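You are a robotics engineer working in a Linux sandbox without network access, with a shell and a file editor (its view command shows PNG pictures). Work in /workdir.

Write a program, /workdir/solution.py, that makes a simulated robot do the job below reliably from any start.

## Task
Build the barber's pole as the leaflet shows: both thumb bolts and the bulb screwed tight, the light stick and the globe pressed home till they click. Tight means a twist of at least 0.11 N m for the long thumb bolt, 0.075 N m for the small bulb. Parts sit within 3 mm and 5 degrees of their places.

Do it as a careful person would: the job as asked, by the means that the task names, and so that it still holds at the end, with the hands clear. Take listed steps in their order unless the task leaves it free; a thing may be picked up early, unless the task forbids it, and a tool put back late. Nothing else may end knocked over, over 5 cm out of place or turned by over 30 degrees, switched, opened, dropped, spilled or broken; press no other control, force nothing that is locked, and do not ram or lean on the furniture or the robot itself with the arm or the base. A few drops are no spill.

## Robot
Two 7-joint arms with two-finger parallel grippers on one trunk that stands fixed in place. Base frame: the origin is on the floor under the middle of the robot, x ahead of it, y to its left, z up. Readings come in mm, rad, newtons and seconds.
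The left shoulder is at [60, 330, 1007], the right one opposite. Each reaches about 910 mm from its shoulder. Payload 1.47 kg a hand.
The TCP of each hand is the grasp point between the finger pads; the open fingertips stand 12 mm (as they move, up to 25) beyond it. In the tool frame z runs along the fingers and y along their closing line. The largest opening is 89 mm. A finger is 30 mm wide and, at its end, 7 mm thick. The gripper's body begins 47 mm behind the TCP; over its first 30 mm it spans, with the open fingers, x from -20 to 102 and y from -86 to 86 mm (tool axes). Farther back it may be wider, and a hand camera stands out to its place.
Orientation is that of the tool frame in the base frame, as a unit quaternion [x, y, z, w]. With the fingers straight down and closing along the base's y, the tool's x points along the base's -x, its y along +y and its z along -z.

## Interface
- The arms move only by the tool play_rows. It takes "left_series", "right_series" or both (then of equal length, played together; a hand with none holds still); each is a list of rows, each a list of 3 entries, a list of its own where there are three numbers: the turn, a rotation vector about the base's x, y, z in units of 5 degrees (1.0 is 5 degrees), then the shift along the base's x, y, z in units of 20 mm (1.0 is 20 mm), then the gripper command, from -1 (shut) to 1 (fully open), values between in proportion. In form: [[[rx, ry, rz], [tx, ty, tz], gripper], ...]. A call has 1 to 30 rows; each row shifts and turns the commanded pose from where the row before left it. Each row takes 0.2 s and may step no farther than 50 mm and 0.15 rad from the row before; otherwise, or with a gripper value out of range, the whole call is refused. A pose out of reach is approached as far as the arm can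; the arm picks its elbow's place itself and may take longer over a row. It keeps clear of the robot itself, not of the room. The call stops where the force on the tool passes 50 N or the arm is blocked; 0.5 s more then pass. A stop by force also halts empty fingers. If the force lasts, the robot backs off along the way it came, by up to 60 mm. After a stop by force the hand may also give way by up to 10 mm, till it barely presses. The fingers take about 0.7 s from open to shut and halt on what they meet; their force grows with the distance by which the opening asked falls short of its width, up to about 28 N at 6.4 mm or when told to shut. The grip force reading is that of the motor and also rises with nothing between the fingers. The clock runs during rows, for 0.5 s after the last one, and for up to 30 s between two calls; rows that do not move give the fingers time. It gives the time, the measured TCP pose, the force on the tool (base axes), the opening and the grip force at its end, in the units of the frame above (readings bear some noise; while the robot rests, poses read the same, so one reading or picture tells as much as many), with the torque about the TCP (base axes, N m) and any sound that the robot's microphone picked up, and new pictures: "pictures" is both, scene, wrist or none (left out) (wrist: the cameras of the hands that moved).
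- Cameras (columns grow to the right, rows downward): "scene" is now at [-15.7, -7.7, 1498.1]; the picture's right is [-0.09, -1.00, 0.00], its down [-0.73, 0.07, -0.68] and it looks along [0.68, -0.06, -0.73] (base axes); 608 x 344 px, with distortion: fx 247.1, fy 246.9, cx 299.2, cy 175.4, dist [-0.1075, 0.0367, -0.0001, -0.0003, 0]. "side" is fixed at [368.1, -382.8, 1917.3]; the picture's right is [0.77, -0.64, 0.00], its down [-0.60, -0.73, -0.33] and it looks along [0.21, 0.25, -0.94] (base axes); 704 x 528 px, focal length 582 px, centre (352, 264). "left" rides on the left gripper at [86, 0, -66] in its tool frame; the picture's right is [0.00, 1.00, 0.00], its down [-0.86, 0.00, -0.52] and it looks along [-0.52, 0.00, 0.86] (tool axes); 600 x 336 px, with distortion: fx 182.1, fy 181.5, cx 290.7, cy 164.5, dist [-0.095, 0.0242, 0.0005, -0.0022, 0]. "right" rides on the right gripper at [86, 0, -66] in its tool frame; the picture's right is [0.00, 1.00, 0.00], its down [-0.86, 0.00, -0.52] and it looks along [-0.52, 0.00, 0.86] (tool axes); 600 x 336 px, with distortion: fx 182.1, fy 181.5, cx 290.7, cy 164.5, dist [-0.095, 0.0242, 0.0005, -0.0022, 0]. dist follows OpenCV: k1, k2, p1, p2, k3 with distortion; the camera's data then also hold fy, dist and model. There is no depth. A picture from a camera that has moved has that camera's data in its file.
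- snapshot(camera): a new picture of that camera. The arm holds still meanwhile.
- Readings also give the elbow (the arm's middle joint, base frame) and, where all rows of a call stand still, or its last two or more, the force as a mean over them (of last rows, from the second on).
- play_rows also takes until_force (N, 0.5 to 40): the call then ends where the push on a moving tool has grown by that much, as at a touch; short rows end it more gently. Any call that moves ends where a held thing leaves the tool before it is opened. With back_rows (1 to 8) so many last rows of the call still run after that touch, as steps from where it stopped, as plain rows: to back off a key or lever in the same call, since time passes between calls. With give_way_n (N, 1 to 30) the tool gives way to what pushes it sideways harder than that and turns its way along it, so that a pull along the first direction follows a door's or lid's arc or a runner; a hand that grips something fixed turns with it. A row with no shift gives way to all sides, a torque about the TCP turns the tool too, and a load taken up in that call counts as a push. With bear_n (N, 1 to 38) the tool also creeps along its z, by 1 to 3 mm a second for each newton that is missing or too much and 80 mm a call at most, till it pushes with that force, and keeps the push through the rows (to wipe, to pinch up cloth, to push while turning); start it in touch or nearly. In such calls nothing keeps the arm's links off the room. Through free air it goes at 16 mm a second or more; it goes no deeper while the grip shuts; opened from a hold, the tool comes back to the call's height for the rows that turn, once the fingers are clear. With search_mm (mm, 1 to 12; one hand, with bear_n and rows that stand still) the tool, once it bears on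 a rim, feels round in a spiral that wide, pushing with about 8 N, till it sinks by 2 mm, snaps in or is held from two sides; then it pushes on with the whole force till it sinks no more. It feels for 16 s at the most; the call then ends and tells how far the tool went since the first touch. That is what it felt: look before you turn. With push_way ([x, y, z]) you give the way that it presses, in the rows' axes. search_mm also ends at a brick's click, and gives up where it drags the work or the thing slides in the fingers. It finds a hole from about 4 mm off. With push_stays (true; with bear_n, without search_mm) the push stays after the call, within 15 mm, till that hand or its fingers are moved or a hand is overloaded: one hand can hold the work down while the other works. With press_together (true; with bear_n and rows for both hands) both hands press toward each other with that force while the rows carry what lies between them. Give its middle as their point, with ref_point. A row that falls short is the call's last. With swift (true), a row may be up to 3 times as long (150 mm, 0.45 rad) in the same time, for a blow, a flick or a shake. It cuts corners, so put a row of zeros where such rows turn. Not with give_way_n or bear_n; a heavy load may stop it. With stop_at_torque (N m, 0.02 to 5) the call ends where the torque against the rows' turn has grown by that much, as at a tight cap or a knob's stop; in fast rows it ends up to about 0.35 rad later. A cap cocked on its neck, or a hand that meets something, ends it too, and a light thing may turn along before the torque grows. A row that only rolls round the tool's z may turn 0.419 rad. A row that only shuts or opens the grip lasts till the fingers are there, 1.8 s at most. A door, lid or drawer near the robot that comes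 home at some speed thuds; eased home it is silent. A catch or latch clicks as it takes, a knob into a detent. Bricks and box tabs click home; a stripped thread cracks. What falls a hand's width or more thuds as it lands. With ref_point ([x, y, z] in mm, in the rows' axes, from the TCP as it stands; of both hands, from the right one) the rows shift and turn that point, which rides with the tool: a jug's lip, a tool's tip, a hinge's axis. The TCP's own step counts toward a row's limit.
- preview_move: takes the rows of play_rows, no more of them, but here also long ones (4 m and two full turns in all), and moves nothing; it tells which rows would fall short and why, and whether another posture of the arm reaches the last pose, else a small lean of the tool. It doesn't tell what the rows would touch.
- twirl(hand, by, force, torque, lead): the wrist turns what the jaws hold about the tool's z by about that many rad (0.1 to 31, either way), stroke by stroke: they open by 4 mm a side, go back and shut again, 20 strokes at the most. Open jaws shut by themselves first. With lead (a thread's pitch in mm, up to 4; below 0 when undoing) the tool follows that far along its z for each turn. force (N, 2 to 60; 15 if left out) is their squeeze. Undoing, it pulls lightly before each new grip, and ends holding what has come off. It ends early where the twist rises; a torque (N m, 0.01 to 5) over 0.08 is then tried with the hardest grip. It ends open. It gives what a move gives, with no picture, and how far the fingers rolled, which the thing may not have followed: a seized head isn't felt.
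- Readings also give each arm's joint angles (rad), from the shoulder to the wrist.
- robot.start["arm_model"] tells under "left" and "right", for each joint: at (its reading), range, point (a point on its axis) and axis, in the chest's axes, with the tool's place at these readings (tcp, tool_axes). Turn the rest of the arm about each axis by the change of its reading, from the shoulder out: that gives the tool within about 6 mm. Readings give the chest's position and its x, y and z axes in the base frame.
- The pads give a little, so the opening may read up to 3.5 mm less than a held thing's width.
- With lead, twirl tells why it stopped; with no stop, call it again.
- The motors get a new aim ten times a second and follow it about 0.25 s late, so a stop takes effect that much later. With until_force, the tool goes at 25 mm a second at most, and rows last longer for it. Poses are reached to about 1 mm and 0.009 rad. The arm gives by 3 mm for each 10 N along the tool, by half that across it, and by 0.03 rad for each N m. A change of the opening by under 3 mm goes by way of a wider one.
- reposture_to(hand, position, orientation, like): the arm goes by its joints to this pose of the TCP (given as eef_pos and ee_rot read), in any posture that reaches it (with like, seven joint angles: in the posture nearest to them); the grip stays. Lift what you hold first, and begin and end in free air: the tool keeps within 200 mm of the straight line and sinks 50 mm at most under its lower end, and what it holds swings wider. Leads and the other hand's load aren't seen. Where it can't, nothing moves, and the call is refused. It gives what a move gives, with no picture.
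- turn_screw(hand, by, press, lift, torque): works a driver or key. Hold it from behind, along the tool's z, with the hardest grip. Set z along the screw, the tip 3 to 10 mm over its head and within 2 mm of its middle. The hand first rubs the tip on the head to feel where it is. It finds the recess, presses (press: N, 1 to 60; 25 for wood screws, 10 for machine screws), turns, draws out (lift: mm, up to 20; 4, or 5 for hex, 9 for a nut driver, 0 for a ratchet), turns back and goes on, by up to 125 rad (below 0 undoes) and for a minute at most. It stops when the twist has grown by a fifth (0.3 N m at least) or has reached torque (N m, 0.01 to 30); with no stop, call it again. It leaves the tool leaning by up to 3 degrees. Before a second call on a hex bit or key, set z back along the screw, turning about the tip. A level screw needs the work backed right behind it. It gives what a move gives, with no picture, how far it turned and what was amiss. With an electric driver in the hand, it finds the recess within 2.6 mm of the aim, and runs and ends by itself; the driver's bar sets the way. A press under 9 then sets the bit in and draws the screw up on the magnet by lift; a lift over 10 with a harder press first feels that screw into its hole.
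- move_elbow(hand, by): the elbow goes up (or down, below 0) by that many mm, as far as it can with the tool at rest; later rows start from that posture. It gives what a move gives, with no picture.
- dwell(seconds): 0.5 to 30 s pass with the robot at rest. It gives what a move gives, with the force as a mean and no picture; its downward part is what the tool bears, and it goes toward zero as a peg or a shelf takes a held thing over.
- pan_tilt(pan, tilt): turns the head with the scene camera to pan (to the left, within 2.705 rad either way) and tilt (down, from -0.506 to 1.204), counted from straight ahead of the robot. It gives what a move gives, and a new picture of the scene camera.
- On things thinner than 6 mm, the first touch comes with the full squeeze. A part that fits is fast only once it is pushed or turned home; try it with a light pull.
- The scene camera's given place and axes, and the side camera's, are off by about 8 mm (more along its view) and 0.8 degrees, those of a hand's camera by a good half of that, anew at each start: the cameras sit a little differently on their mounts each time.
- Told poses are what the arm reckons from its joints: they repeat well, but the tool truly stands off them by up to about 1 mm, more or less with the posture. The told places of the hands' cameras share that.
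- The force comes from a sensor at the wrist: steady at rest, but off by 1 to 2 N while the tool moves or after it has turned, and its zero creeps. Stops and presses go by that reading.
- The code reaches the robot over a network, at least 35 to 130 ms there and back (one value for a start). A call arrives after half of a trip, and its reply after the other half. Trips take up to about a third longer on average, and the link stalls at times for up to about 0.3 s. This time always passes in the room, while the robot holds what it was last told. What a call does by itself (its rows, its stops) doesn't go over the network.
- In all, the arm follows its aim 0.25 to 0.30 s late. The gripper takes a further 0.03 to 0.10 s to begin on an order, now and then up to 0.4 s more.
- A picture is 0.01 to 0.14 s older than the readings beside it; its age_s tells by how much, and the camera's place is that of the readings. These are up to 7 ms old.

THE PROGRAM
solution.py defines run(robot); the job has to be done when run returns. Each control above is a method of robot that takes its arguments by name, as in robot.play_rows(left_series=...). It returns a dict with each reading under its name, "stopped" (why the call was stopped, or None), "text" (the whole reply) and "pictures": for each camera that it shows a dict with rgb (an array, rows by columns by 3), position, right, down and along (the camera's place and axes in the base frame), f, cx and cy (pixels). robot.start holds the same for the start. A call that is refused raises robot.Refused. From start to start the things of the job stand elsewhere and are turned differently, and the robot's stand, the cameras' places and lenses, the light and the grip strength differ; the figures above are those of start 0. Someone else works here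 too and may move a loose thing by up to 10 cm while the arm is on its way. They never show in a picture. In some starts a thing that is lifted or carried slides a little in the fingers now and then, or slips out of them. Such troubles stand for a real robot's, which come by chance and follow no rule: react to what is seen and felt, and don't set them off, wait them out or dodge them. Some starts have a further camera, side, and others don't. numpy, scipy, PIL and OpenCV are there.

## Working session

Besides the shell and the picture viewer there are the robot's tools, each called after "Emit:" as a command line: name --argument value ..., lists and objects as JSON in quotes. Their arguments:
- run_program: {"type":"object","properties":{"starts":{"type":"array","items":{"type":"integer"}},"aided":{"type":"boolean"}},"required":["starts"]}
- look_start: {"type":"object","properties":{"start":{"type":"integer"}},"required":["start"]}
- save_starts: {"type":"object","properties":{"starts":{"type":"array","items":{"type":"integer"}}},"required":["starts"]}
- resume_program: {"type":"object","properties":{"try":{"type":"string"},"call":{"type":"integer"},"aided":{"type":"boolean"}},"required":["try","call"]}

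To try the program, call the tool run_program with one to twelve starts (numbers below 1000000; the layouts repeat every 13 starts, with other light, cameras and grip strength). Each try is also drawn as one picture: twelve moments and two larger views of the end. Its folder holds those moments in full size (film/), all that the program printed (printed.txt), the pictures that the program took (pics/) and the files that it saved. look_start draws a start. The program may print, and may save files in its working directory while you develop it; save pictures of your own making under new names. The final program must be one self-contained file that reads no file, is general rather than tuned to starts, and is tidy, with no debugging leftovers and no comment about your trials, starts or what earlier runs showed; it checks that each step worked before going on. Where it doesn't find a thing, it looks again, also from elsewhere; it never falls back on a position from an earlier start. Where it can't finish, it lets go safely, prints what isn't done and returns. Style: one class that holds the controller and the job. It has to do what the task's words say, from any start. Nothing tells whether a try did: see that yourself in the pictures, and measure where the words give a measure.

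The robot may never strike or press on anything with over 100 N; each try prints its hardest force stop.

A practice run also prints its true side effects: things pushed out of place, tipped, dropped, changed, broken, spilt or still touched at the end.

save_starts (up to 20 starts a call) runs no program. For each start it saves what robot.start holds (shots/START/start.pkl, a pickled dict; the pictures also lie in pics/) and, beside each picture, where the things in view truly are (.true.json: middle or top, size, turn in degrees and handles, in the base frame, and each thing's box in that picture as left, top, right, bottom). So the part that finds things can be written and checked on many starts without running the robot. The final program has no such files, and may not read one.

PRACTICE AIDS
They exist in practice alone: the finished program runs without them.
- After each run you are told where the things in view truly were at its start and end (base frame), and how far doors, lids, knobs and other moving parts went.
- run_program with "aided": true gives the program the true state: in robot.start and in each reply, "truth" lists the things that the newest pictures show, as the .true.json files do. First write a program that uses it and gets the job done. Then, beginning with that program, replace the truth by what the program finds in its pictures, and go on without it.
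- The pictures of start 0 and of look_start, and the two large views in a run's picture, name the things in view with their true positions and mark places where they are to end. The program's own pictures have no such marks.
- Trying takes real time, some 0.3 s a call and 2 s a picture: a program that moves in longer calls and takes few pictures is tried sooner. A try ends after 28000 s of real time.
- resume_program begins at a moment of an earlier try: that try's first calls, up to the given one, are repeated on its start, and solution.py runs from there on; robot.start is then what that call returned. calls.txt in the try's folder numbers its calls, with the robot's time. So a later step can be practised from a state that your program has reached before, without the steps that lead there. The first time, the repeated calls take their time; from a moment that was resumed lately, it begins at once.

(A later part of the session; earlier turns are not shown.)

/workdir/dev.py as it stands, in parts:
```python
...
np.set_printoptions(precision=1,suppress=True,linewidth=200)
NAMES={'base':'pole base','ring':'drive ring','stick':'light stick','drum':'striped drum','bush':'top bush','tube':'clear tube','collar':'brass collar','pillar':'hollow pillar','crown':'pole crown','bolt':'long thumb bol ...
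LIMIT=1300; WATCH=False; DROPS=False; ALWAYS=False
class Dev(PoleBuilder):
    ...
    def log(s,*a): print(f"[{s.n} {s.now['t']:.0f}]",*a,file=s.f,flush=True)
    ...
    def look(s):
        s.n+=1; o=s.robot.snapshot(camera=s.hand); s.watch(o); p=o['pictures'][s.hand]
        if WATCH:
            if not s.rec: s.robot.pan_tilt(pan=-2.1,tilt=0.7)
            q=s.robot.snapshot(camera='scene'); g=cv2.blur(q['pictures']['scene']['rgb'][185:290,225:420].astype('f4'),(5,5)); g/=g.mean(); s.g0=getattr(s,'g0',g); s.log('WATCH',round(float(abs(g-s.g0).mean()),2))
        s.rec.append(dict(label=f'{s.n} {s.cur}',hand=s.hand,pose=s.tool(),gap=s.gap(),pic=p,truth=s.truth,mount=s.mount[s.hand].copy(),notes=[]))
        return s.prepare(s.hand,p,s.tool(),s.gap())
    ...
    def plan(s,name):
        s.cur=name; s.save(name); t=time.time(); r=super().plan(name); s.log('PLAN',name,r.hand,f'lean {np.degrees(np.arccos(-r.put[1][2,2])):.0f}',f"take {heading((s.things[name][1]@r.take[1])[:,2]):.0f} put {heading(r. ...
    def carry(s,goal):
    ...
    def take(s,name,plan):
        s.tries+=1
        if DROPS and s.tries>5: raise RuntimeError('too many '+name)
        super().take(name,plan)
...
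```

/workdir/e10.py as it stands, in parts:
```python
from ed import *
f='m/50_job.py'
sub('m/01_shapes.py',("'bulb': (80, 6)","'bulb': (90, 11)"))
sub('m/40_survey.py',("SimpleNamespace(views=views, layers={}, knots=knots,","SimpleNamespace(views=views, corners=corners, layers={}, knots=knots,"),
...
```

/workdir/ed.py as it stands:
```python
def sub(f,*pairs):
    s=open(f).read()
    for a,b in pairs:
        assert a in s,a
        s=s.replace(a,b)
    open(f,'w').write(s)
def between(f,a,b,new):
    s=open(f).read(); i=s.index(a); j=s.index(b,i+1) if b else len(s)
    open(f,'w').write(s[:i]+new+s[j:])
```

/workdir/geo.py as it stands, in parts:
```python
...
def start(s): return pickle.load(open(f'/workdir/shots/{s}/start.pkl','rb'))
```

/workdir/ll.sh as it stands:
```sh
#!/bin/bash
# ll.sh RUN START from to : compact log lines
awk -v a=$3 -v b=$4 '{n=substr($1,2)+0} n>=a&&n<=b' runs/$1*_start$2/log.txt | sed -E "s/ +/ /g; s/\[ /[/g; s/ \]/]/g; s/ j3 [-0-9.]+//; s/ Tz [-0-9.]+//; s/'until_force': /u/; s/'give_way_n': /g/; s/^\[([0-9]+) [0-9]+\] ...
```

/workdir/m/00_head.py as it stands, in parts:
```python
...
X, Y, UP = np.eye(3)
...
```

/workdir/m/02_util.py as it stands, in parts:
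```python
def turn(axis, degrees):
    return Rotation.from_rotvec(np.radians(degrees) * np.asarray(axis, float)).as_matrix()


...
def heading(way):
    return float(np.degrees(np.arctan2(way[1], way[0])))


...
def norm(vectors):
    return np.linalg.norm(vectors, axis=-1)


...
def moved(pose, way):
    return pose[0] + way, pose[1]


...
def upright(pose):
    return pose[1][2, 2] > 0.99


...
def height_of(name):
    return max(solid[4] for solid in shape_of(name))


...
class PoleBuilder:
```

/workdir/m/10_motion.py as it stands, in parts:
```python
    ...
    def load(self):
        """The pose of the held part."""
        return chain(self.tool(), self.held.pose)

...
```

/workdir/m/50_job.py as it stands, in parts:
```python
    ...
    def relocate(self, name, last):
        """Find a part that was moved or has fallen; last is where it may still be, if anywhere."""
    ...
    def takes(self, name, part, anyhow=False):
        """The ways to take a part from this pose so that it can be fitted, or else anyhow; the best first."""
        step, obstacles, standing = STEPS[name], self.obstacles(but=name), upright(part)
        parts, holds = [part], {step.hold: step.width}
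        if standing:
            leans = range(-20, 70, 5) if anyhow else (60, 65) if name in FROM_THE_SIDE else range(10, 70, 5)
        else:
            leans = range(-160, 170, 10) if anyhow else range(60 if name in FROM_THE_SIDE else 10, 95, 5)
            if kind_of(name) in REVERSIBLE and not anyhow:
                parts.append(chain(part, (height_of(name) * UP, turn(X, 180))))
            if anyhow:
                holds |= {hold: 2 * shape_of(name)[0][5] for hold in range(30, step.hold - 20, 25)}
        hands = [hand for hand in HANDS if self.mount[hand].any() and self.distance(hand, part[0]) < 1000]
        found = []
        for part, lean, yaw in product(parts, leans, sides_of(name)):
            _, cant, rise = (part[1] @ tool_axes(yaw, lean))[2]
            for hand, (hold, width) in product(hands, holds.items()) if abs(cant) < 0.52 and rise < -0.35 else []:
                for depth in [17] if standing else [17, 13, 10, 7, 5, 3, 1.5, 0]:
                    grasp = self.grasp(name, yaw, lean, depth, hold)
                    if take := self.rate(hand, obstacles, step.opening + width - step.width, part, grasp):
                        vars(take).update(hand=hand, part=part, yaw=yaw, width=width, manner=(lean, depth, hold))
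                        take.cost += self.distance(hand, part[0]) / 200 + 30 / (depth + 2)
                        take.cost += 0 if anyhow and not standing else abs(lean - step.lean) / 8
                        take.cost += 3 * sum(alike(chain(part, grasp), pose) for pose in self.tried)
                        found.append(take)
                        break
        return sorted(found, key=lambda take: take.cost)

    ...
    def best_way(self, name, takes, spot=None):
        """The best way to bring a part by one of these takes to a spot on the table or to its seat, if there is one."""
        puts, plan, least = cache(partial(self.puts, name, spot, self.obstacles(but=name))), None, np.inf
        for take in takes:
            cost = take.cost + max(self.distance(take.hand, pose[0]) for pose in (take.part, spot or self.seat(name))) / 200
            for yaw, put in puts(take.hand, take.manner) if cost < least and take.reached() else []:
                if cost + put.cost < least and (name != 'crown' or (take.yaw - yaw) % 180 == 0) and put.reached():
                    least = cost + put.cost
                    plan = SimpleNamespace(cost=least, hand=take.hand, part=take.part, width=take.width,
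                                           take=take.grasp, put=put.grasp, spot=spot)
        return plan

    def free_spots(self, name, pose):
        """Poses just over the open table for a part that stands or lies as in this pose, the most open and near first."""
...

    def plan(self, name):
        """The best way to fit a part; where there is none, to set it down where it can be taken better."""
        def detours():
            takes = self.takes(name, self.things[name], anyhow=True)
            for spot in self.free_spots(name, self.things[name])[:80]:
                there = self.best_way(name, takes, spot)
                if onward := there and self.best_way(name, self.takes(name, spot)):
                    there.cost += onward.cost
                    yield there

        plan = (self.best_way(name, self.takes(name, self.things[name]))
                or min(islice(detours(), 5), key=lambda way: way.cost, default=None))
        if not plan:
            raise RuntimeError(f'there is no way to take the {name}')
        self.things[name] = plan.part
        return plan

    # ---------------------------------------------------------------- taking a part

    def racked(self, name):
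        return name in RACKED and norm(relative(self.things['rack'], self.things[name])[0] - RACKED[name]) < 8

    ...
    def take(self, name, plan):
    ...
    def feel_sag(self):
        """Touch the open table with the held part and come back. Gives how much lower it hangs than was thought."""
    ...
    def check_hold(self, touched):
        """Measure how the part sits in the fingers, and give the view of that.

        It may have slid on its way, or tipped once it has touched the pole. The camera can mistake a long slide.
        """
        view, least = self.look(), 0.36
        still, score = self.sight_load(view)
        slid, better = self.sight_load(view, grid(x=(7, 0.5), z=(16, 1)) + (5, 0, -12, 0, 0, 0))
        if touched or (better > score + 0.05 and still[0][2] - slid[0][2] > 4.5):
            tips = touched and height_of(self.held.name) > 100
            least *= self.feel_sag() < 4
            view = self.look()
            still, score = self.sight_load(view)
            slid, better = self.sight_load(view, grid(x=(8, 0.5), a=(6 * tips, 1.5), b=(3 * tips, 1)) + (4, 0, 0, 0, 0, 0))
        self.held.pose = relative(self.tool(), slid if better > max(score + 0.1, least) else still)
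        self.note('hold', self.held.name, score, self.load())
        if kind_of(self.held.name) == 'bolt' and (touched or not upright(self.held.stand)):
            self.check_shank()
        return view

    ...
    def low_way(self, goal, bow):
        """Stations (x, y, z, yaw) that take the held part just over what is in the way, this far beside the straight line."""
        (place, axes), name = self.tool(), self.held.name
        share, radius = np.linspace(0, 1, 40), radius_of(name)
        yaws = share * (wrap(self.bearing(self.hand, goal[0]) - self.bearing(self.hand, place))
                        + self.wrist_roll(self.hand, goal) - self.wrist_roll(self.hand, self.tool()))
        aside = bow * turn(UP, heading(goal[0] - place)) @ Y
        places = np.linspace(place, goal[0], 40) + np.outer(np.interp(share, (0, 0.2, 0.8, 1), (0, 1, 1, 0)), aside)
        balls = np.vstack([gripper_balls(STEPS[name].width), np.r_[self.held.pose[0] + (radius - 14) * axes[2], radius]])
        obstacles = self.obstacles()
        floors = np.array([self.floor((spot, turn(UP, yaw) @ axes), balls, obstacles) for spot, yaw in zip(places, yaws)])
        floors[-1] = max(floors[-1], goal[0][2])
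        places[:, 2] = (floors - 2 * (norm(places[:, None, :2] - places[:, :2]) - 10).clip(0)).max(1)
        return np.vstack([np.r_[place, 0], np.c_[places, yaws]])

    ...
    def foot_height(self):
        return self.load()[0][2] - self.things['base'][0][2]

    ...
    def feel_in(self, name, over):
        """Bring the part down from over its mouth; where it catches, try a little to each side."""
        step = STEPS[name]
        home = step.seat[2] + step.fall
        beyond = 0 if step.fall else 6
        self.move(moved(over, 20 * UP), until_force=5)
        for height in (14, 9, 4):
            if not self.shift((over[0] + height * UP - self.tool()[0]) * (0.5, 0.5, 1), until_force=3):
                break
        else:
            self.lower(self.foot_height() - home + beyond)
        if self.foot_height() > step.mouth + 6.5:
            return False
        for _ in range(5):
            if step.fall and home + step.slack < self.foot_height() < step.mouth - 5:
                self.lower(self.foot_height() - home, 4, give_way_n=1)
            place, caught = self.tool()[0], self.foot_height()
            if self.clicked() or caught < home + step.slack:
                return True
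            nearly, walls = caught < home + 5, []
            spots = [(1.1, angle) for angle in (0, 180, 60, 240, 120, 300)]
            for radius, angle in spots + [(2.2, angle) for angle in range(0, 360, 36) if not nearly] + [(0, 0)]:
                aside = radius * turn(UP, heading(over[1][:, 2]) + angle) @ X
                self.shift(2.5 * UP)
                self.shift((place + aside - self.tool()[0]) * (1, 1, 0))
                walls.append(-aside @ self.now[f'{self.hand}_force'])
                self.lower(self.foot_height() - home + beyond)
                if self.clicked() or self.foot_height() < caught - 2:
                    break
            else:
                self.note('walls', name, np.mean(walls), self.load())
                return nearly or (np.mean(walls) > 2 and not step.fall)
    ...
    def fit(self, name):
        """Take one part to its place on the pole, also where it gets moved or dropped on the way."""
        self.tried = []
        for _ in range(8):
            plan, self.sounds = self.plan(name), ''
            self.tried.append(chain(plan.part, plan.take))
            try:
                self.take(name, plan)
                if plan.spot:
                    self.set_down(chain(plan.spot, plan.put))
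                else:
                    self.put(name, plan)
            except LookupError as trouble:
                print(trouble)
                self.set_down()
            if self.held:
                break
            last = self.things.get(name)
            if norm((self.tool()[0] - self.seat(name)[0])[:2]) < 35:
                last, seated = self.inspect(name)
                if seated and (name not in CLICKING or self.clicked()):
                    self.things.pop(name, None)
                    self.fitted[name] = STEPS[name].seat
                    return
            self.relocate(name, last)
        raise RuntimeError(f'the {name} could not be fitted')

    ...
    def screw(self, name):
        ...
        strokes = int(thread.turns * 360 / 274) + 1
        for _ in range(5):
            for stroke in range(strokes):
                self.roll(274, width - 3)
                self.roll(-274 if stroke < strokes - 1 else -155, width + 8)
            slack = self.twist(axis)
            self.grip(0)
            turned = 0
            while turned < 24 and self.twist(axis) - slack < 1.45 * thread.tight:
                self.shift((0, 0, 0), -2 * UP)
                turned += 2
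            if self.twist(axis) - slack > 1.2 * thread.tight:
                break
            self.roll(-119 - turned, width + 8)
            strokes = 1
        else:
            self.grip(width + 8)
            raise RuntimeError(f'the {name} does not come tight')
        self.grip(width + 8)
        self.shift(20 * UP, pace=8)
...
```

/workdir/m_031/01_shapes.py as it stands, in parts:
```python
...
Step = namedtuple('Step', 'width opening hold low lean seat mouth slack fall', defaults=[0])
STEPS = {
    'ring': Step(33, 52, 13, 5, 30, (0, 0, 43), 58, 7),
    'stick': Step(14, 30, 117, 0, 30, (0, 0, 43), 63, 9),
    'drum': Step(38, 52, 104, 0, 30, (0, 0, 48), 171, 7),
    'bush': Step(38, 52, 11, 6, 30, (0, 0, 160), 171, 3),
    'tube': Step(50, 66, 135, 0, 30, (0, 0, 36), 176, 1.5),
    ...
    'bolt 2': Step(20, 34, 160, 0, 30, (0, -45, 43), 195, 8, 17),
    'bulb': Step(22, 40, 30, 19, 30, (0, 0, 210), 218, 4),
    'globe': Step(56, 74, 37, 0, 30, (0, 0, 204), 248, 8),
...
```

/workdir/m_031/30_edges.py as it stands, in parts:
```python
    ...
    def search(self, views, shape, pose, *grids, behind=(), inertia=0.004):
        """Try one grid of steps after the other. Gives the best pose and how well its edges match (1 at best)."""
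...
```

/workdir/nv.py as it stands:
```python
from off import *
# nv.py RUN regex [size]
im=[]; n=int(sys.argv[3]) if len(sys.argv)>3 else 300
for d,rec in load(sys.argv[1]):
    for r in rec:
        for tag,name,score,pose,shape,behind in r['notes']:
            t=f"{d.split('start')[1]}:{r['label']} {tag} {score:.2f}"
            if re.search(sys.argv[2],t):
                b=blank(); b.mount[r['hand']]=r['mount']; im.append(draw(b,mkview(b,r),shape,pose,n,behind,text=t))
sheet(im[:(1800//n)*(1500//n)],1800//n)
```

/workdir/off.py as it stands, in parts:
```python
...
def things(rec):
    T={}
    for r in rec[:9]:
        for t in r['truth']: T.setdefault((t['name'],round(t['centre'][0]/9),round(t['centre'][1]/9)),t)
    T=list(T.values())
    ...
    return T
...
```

View /workdir/v/a.png

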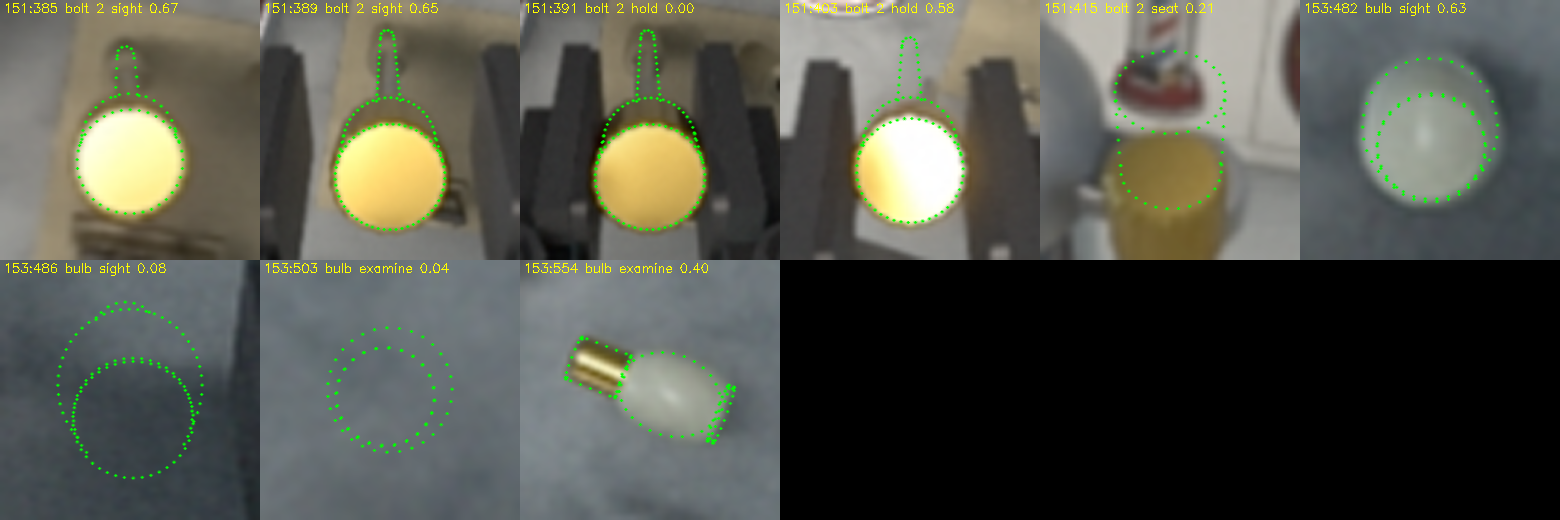

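```bash
cd /workdir; grep -E "pole base|SCREW" runs/034_start148/log.txt | sed -E 's/ +/ /g; s/tilt.*yaw//; s/pole base//' | tail -12 | head -8 | tr '\n' ';'; echo; n=$(grep "PLAN plate" runs/034_start152/log.txt | head -1 | sed -E 's/^\[([0-9]+).*/\1/'); bash ll.sh 034 152 $((n)) $((n+24)) 120 | grep -vE "gap (66|65|88|59|60)"; grep -E "walls|sag|hold plate" runs/034_start152/log.txt | sed -E 's/ +/ /g' | tail -8| cut -c1-100; python nv.py 034 '^(152:.* plate (hold|sight|mouth))' 220
```

```text
[425 703] SCREW bolt 1;[431 711]  0.44 [699.3 9.5 739.4]  -0.8 ;[458 772] SCREW bolt 2;[464 780]  0.45 [700.5 10.5 739.4]  -0.3 ;[510 872]  0.50 [700.7 9.8 739.4]  -1.9 ;[521 886]  0.44 [700.7 9.8 739.4]  -1.4 ;[521 886] SCREW bulb;[527 895]  0.49 [699.6 9.6 739.4]  -1.1 ;
548 pole base 0.40 [699.8 9.5 740.1] tilt [0 0] yaw -0.6 
548 seat globe dz 0.2 0.56 [699.9 8.9 944.3] tilt [0.1 0.2] yaw -0.5 
548 RESULT ok globe 1
548 PLAN plate right lean 60 take 4 put 0 0.1s None cant 0 w50
553 sight plate 0.70 [666.4 -147.1 749] tilt [0 0] yaw 3.9 
556 sight plate 0.60 [666.2 -147.4 749] tilt [0 0] yaw 4.4 
557 r [661.6 -148 785.1] F [0.3 0.2 -0.5] gap 49.6 28.0 
558 hold plate 0.00 [666.4 -147.7 749] tilt [0 -0] yaw 4.4 
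559 r [588.6 10.6 841.8] F [-0.2 -0.2 -0.3] gap 49.6 27.3 foot [-106.7 0.4 65.6] 
560 r {u10} [588.9 9.3 842.5] F [0.5 0.1 -0.2] gap 49.6 27.8 foot [-106.4 -1 66.3] 
561 hold plate 0.65 [593.2 9.1 806.4] tilt [0 0.2] yaw 0.3 
561 pole base 0.49 [700.1 9.3 740.1] tilt [0 0] yaw -2.0 
561 mouth base 0.00 [700.7 9.2 740.1] tilt [0 0] yaw -1.4 
562 r {u5} [651 10.9 840.1] F [-0.1 0.4 0] gap 49.6 27.4 foot [-45 0.5 63.9] 
563 r {u3} [651.2 10.8 834.3] F [0.4 -0.2 0.1] gap 49.6 28.2 foot [-44.8 0.4 58.1] 
564 r {u3} [651.4 10.8 829] F [-0.5 0.1 -0.3] gap 49.6 28.3 foot [-44.6 0.3 52.8] 
565 r {u3} [651.3 10.8 824.9] F [0.3 -0.5 0.1] gap 49.6 27.3 foot [-44.7 0.3 48.7] 
566 r {u3} [651.1 10.4 820.2] F [-0.8 0 0.2] gap 49.6 28.0 foot [-45 -0 44] STOP
567 r [652.1 10.5 822.3] F [0 0.1 -0.4] gap 49.6 27.5 foot [-43.9 0.1 46.1] 
568 r [652 10.6 822.3] F [0 0.1 -0.4] gap 49.6 28.0 foot [-44 0.2 46.1] 
569 r {u3} [651.6 10.5 820.6] F [-0.4 -0.7 0.1] gap 49.6 27.8 foot [-44.5 0.1 44.4] STOP
570 r [651.7 10.5 822.9] F [0 0.2 0.4] gap 49.6 27.9 foot [-44.4 0 46.7] 
571 r [650.3 10.3 823] F [0.1 0.3 -0.1] gap 49.6 27.7 foot [-45.7 -0.2 46.8] 
572 r {u3} [650.8 10.3 819.8] F [0.1 0.2 0.8] gap 49.6 27.6 foot [-45.2 -0.2 43.6] STOP
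[623 1104] sag plate -0.28 [563.7 113.3 739.8] tilt [-0. 0.2] yaw 7.6 
[627 1109] hold plate 0.62 [594.4 12.9 807.3] tilt [-0.3 0.2] yaw -1.2 
[683 1167] walls plate 0.12 [655.4 10.6 782.8] tilt [0. 0.3] yaw -1.4 
[689 1182] sag plate 0.20 [557.6 -86.9 740.3] tilt [-0.1 -0. ] yaw -8.2 
[693 1188] hold plate 0.66 [593.9 11.9 806.3] tilt [-0.4 0.2] yaw -1.4 
[749 1246] walls plate 0.01 [655.5 10.1 783.6] tilt [-0. -0.1] yaw -1.5 
[784 1327] hold plate 0.00 [561.1 112.5 740. ] tilt [ 0. -0.] yaw 6.8 
[787 1332] hold plate 0.43 [596.8 11.6 805. ] tilt [-0.1 0.4] yaw -1.7 
```

View /workdir/v/a.png

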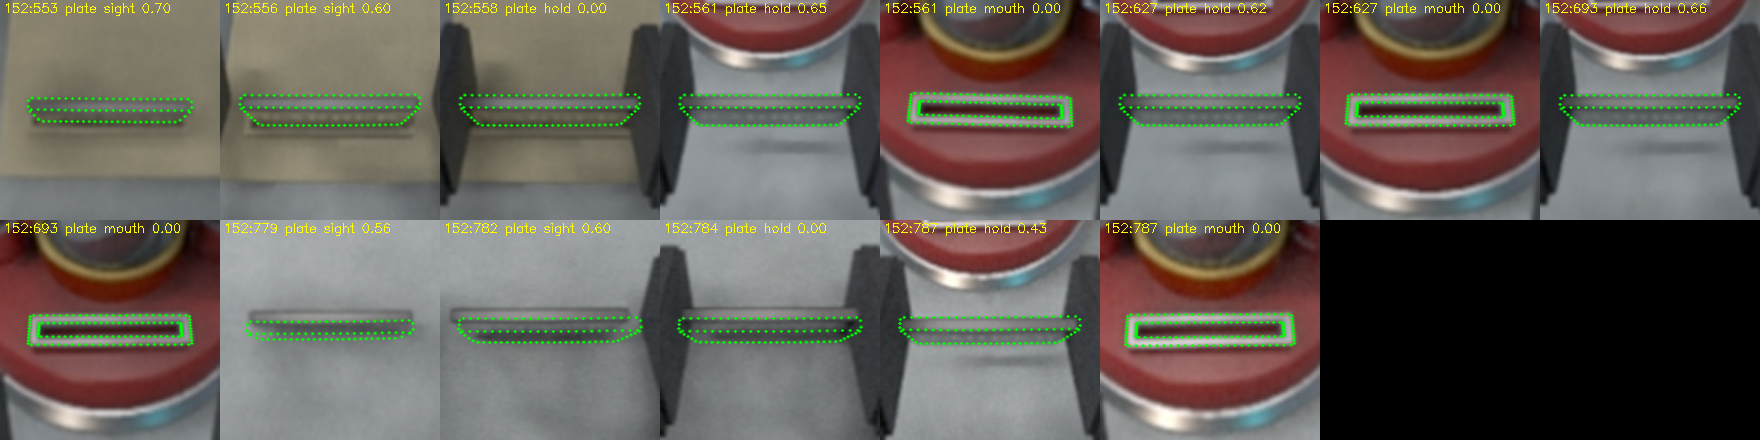

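```bash
cd /workdir; cat > bias.py <<'EOF'
import glob,re,sys,collections,numpy as np
np.set_printoptions(precision=1,suppress=True,linewidth=200)
D=collections.defaultdict(list)
for pat in sys.argv[2:]:
  for f in sorted(glob.glob(f'runs/{pat}*/log.txt')):
    cur=None; F=[]
    for l in open(f):
        m=re.search(r'PLAN (\w+( \d)?)',l)
        if m: cur=m[1]; F=[]
        if '] mouth' in l: F=[]
        m=re.search(r'foot \[([^\]]+)\]( T\[([^\]]+)\])?',l)
        if m: F.append(np.array(m[1].split()+(m[3].split() if m[3] else [np.nan]*3),float))
        if re.search(r'\] seat ',l) and len(F)>4:
            D[cur].append((f.split('start')[1][:3],np.r_[F[-1][:2]-np.mean(F[1:4],0)[:2],len(F),np.mean(F[1:4],0)[3:5]])); F=[]
for n,v in D.items():
    a=np.array([x[1] for x in v]); k=a[:,2]>np.median(a[:,2])+1
    print(n,len(a),'mean',a[:,:2].mean(0),'sd',a[:,:2].std(0),'searched',k.sum(),a[k,:2].mean(0) if k.any() else '')
    if n==sys.argv[1]: print('; '.join(f'{s} {x[0]:.1f},{x[1]:.1f} n{x[2]:.0f}'+(f' T{x[3]:.1f}' if x[3]==x[3] else '') for s,x in v))
EOF
python bias.py plate 029 031 033 034; n=$(grep "PLAN plate" runs/034_start148/log.txt | head -1 | sed -E 's/^\[([0-9]+).*/\1/'); grep -E "pole base|SCREW|PLAN" runs/034_start148/log.txt | sed -E 's/ +/ /g; s/tilt.*yaw//; s/pole base//' | tail -6 | cut -c1-50| tr '\n' ';'
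```

```text
ring 31 mean [ 0.4 -0.1] sd [0.4 0.5] searched 3 [0.3 0.5]
stick 30 mean [ 0.1 -0. ] sd [0.6 0.7] searched 5 [-0.2  0.2]
drum 30 mean [ 0.3 -0. ] sd [0.3 0.3] searched 0 
bush 30 mean [ 0.2 -0.2] sd [0.5 0.4] searched 1 [-0.9  0.3]
tube 30 mean [ 0.4 -0.5] sd [0.6 0.7] searched 3 [ 0.  -1.1]
collar 30 mean [ 0.1 -0.2] sd [0.5 0.4] searched 0 
pillar 1 30 mean [0.6 0.3] sd [0.8 0.7] searched 9 [0.9 0.8]
pillar 2 30 mean [0.5 0.3] sd [0.4 0.6] searched 3 [1. 0.]
crown 30 mean [ 0.3 -0.3] sd [0.3 0.4] searched 0 
bolt 1 30 mean [0.1 0.3] sd [0.5 0.5] searched 0 
bolt 2 30 mean [0.1 0. ] sd [0.5 0.5] searched 1 [-0.3 -0.9]
bulb 27 mean [0.3 0.5] sd [0.6 0.9] searched 5 [-0.4 -0.7]
globe 27 mean [ 0.2 -0. ] sd [0.3 0.8] searched 2 [0.2 1.2]
plate 28 mean [-0.  -0.1] sd [0.9 0.4] searched 8 [-0.5 -0.3]
100 0.2,-0.4 n5 T-3.0; 101 2.7,0.5 n29 T3.8; 101 -2.8,-1.3 n90 T0.8; 102 -0.1,-0.2 n5 T0.1; 103 0.6,0.2 n5 T-0.5; 104 -0.9,-0.3 n11 T-0.7; 105 0.4,-0.4 n5 T0.4; 106 0.5,-0.1 n5 T9.4; 106 -0.8,0.1 n11 T-0.4; 107 0.3,-0.2 n8 T-1.6; 113 0.1,0.2 n5 T0.1; 118 0.0,-0.1 n5 T-0.9; 119 0.2,0.1 n5 T-0.9; 122 -0.4,-0.1 n5 T-0.9; 140 0.1,-0.7 n5; 141 -0.5,0.6 n5; 142 0.7,-0.0 n5; 143 0.1,0.3 n5; 144 -0.2,0.5 n5; 145 0.4,0.2 n5; 146 -0.4,-0.1 n5; 147 0.1,0.0 n5; 148 0.8,0.3 n5; 149 -0.2,-1.1 n17; 150 -0.7,0.1 n17; 152 -0.2,0.0 n5; 154 -1.9,0.0 n11; 155 0.3,-0.5 n5
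[545 934] PLAN globe right lean 45 take 20 put 30 ;[560 969]  0.57 [706. 12.9 739.4]  -6.7 ;[572 987]  0.43 [705.9 13.4 739.4]  -7.0 ;[572 987] PLAN plate right lean 60 take 10 put 0 0;[586 1017]  0.45 [704.9 13.5 739.4]  -7.2 ;[598 1036]  0.41 [705.4 11.8 739.4]  -6.8 ;
```

```bash
cd /workdir; awk '{n=substr($1,2)+0} n>=531&&n<=559' runs/034_start148/log.txt | sed -E "s/ +/ /g; s/\[ /[/g; s/ \]/]/g; s/ j3.*//; s/'until_force': /u/; s/'give_way_n': /g/; s/^\[([0-9]+) [0-9]+\]/\1/; s/ \. ([lr]) play//" | grep -v "sight\|hold" | cut -c1-80
```

```text
531 {g1} [696.9 11.3 990.6] F [0.2 0.5 0.1] Tz 0.02 gap 21.2 3.1
532 [696.5 10.8 990.9] F [0.2 0.3 0.6] Tz 0.0 gap 29.6 0.1
533 {g1} [697.3 10.2 990.7] F [0.8 -0.5 0.1] Tz 0.0 gap 23.2 6.4
534 [697.9 10.5 990.] F [-0.3 0.1 0.] Tz 0.01 gap 30.4 0.1
535 [697.6 11. 989.7] F [-1.1 2.4 -0.1] Tz -0.01 gap 22.8 6.8
536 [697.4 10.4 990.2] F [-0.1 -0.2 0.4] Tz 0.0 gap 29.6 0.1
537 [696.6 10.8 989.4] F [-3.2 2.2 0.1] Tz 0.03 gap 23.2 8.5
538 [697.8 11.1 990.] F [-0.3 0.3 0.3] Tz 0.0 gap 30.0 0.0
539 [698. 13.7 991.6] F [-3.3 4.5 0.3] Tz 0.1 gap 23.2 7.6
540 [697.3 11. 990.2] F [0.9 1.5 -0.2] Tz -0.02 gap 30.4 0.4
541 [698.1 13.3 990.6] F [-1.7 5.6 0.7] Tz 0.02 gap 22.4 26.8
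542 [699.2 14.5 990.4] F [2.9 4.5 -0.5] Tz 0.1 gap 22.4 27.4
543 [699.5 14.9 990.2] F [0.2 0.1 -0.2] Tz -0.01 gap 29.6 0.0
544 [696.9 10.6 1010.6] F [0.1 -0.2 0.] Tz -0.01 gap 29.6 0.1
545 [693.5 13.7 1046.5] F [0. 0. -0.1] Tz -0.01 gap 29.6 0.1
545 PLAN globe right lean 45 take 20 put 30 1.5s None cant 0 w56
546 [693.6 14.2 1065.9] F [0.2 -0.4 0.1] Tz 0.02 gap 29.6 0.0
547 . l repo [509.7 330.2 1085.5] F [-0.1 -0.2 -0.4] Tz 0.0 gap 29.6 0.0
548 . r repo [858.4 -88.5 1066.9] F [0. -0.1 -0.1] Tz 0.0 gap 88.4 0.0
549 [858.7 -89. 1066.8] F [-0.1 -0.4 -0.2] Tz 0.04 gap 73.6 0.1
550 {u10} [858.5 -88.9 836.2] F [0. -0.1 -0.1] Tz 0.01 gap 73.6 0.1
552 {u4} [859.8 -90.3 809.4] F [0.1 -0.3 0.1] Tz 0.03 gap 73.6 0.1
553 {u4} [859.8 -90.5 781.4] F [-0.2 0.3 -0.4] Tz -0.03 gap 73.6 0.1
555 [859.7 -90.5 781.] F [0. -0.2 0.1] Tz 0.02 gap 54.4 26.4
557 [657.5 -96.1 971.8] F [0.5 -0.5 -0.1] Tz 0.08 gap 54.4 26.7
558 [641.1 -23.4 1049.4] F [-0.3 0.2 -0.4] Tz -0.04 gap 54.4 27.2
559 {u10} [641.3 -23.4 1049.6] F [0. -0.1 -0.2] Tz 0.01 gap 54.4 26.7
```

```bash
cd /workdir; cat > scr.py <<'EOF'
import glob,re,sys,numpy as np
for pat in sys.argv[2:]:
  for f in sorted(glob.glob(f'runs/{pat}*/log.txt')):
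    t=open(f).read()
    if 'SCREW '+sys.argv[1] not in t: continue
    t=t.split('SCREW '+sys.argv[1])[1]; y=re.findall(r'pole base.*yaw (\S+)',t); t=re.split('PLAN|SCREW',t)[0]
    R=re.findall(r'play  \[.*F \[([^\]]+)\] Tz (\S+) gap (\S+) (\S+)',t); R=[(np.hypot(*map(float,a.split()[:2])),float(b),float(c),float(d)) for a,b,c,d in R]
    L=[r for r in R if .8<r[3]<16]; H=[r for r in R if r[3]>=16]
    print(f.split('start')[1][:3],f'dyaw {float(y[min(1,len(y)-1)])-float(y[0]):.1f} gap {np.mean([r[2] for r in L]):.1f} f {np.mean([r[3] for r in L]):.1f} side {max(r[0] for r in L):.0f} T',*[round(r[1]*100) for r in L],'| hard',*[round(r[1]*100) for r in H])
EOF
python scr.py bulb 029 033 034
```

```text
100 dyaw 0.2 gap 22.5 f 12.3 side 2 T 5 6 9 | hard 1 27
101 dyaw -0.4 gap 22.7 f 8.4 side 2 T -2 -1 4 | hard 1 25
102 dyaw -2.2 gap 22.5 f 12.9 side 3 T 2 -1 10 | hard -1 13
103 dyaw -0.2 gap 22.3 f 9.8 side 5 T 1 0 10 | hard 0 36
104 dyaw 0.8 gap 21.9 f 7.7 side 1 T 1 -2 5 | hard 3 27
105 dyaw -0.3 gap 22.3 f 10.1 side 3 T 2 -1 7 | hard -3 13
106 dyaw -1.2 gap 22.8 f 13.1 side 3 T -1 -1 7 | hard 1 17
107 dyaw 0.2 gap 22.5 f 9.2 side 2 T -1 1 4 | hard 2 24
140 dyaw -1.0 gap 22.8 f 8.0 side 3 T -7 -4 0 | hard 2 32
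141 dyaw 0.3 gap 22.8 f 10.4 side 3 T -2 -2 1 | hard -4 26
142 dyaw -0.4 gap 22.2 f 7.8 side 4 T 1 0 7 | hard -2 30
143 dyaw -0.7 gap 21.9 f 6.2 side 3 T 0 2 1 | hard 0 31
144 dyaw -0.4 gap 22.4 f 7.1 side 1 T -2 -1 4 | hard -1 28
145 dyaw -1.1 gap 22.7 f 11.5 side 5 T 3 3 18 | hard 1 32
146 dyaw 0.0 gap 22.8 f 8.3 side 3 T 2 0 5 | hard 0 29
147 dyaw -0.5 gap 22.1 f 8.7 side 3 T 1 -2 2 | hard 1 21
148 dyaw -5.6 gap 23.1 f 7.6 side 6 T -1 3 10 | hard 2 10
149 dyaw 0.7 gap 21.8 f 6.2 side 3 T -1 2 -1 | hard 1 18
150 dyaw 0.9 gap 22.5 f 12.4 side 2 T -1 1 11 | hard 2 33
152 dyaw 0.2 gap 22.4 f 8.5 side 3 T -2 -1 1 | hard 2 31
154 dyaw -1.1 gap 22.4 f 11.1 side 4 T -1 -2 0 | hard -1 9 13
155 dyaw -0.2 gap 22.3 f 7.9 side 1 T -1 -2 2 | hard 4 19
```

```bash
cd /workdir; python scr.py 'bolt 2' 033 034 | sed -E 's/ dyaw [-0-9.]+//' | head -15; grep -l -i "crack" runs/0[23]*/log.txt | head
```

```text
140 gap 19.7 f 5.9 side 2 T -1 -3 -1 -2 0 4 | hard 4 20
141 gap 19.9 f 7.5 side 2 T -2 1 1 2 -1 -2 | hard -1 8 6 1 5 11 14 13 21
142 gap 19.5 f 5.9 side 2 T 2 -1 -1 1 -1 -1 | hard 0 16
143 gap 19.8 f 6.6 side 3 T 1 1 2 -1 2 3 | hard 0 16 21
144 gap 19.5 f 6.0 side 3 T 2 0 0 0 1 2 | hard 1 14 15 17
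145 gap 19.6 f 9.0 side 3 T 1 -1 2 -2 -1 -3 | hard 2 11 15 18
146 gap 19.8 f 7.0 side 3 T -1 -2 -2 -3 -3 1 | hard 0 15
147 gap 19.2 f 7.8 side 3 T -2 0 -3 -3 0 2 | hard 0 17
148 gap 19.7 f 5.9 side 4 T 1 -1 -1 -1 -1 -6 | hard -5 9 7 5 -6 5 11 12 12 16
149 gap 19.3 f 5.9 side 3 T 2 2 -2 0 -1 3 | hard 0 16
150 gap 19.2 f 9.9 side 3 T 2 -2 -2 -2 0 -2 | hard 0 10 8 6 2 7 12 14
152 gap 19.9 f 7.4 side 2 T -2 -1 -3 -1 -3 1 | hard 3 13 18
153 gap 19.8 f 6.9 side 3 T 3 -1 -1 1 0 -3 | hard 1 8 10 11 16 18
154 gap 19.9 f 10.2 side 3 T -2 -1 -2 1 1 -6 | hard 1 19
155 gap 19.4 f 6.0 side 3 T 1 0 -2 -1 2 -2 | hard 3 9 6 6 4 3 9 12 15 17 13 16 15
```

```bash
cd /workdir; cat > e.py <<'EOF'
from ed import *
f='m/50_job.py'
between(f,"    def plan(self, name):","    # ---------------------------------------------------------------- taking",'''    def detour(self, name):
        """The best way to set a part down where it can be taken better, if there is one."""
        def ways():
            takes = self.takes(name, self.things[name], anyhow=True)
            for spot in self.free_spots(name, self.things[name])[:80] if takes else []:
                there = self.best_way(name, takes, spot)
                if onward := there and self.best_way(name, self.takes(name, spot)):
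                    there.cost += onward.cost
                    yield there

        return min(islice(ways(), 5), key=lambda way: way.cost, default=None)

    def any_way(self, name):
        return self.best_way(name, self.takes(name, self.things[name])) or self.detour(name)

    def neighbours(self, name):
        """The loose parts around the place where the fingers take this one."""
        hold = self.things[name][0] + STEPS[name].hold * self.things[name][1][:, 2]
        loose = [other for other in STEPS if other != name and other in self.things and not self.racked(other)]
        return [other for other in loose if norm((self.things[other][0] - hold)[:2]) < 150]

    def plan(self, name):
        """The next move for a part: to its seat or to a better spot, or first that of a neighbour that hems it in."""
        plan = self.any_way(name)
        for other in self.neighbours(name) if self.tried or not plan else []:
            pose = self.things.pop(other)
            freed = self.any_way(name)
            self.things[other] = pose
            if freed and (not plan or freed.cost < plan.cost - 4) and (clearing := self.detour(other)):
                plan = clearing
                break
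        if not plan:
            raise RuntimeError(f'there is no way to take the {name}')
        self.things[plan.name] = plan.part
        return plan

''')
sub(f,
("SimpleNamespace(cost=least, hand=take.hand,","SimpleNamespace(name=name, cost=least, hand=take.hand,"),
("for depth in [17] if standing else [17, 13, 10, 7, 5, 3, 1.5, 0]:","for depth in (17,) if standing and not anyhow else (17, 13, 10, 7, 5, 3, 1.5, 0):"),
("        floors[-1] = max(floors[-1], goal[0][2])\n","""        floors = floors.clip(place[2] - self.foot_height() + min(height_of(name) / 4, 30))
        floors[-1] = max(floors[-1], goal[0][2])
"""),
("                aside = radius * turn(UP, heading(over[1][:, 2]) + angle) @ X\n",
 "                aside = turn(UP, heading(over[1][:, 2])) @ (radius * turn(UP, angle) @ X * spread)\n"),
("        beyond = 0 if step.fall else 6\n","        beyond = 0 if step.fall else 6\n        spread = (1.6, 0.7, 0) if name == 'plate' else 1\n"),
("        view, least = self.look(), 0.36\n","        view, sagged = self.look(), False\n"),
("            least *= self.feel_sag() < 4\n","            sagged = self.feel_sag() > 4\n"),
("max(score + 0.1, least)","max(score + 0.1, 0 if sagged else 0.36)"),
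("(touched or not upright(self.held.stand)):","(touched or sagged or not upright(self.held.stand)):"),
("        for _ in range(8):\n            plan, self.sounds","        for _ in range(10):\n            plan, self.sounds"),
("                self.take(name, plan)\n","                self.take(plan.name, plan)\n"),
("""            last = self.things.get(name)
            if norm(""","""            last = self.things.get(plan.name)
            if not plan.spot and norm("""),
("            self.relocate(name, last)\n","            self.relocate(plan.name, last)\n"),
("< 1.45 * thread.tight:","< thread.tight + 0.05:"),("> 1.2 * thread.tight:","> thread.tight + 0.025:"))
sub('m/01_shapes.py',("'bulb': Step(22, ","'bulb': Step(22.6, "))
sub('dev.py',("s.log('PLAN',name,r.hand,","s.log('PLAN',name,r.hand,'' if r.name==name else 'CLEAR '+r.name,"),("s.tries>5","s.tries>6"))
EOF
python e.py; cat > t34.py <<'EOF'
from off import *
import pickle
for run,st,key in (('034',153,'bulb'),('034',151,'bolt 2'),('031',120,'ring')):
    b=PoleBuilder(SimpleNamespace(start=pickle.load(open(f'shots/{st%13}/start.pkl','rb')))); vars(b).update(pickle.loads(pickle.load(open(f'runs/{run}_start{st}/states.pkl','rb'))[key][1]))
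    b.tried=[(np.zeros(3),np.eye(3))]
    for _ in range(3):
        t=time.time()
        try: p=b.plan(key)
        except RuntimeError as e: print(st,e); break
        print(st,p.name,p.hand,round(p.cost,1),p.part[0].round(),p.spot and p.spot[0].round(),p.take[0].round(),f'{time.time()-t:.0f}s')
        if not p.spot: break
        b.things[p.name]=moved(p.spot,-3*UP)
EOF
python t34.py
```

```text
153 globe right 14.7 [ 590. -332.  740.] [ 558. -289.  742.] [-2.  0. 41.] 7s
153 bulb right 16.4 [ 657. -319.  750.] None [-17.   0.  41.] 1s
151 bolt 2 right 24.7 [ 682. -138.  781.] [559.  10. 742.] [ -5.  -4. 174.] 26s
151 bolt 2 right 10.9 [559.  10. 739.] None [ -3.  -2. 167.] 2s
120 tube left 14.8 [590. 167. 740.] [559. 311. 742.] [ -3.   1. 140.] 6s
120 ring left 11.0 [619.  71. 739.] None [-3.  2. 35.] 2s
```

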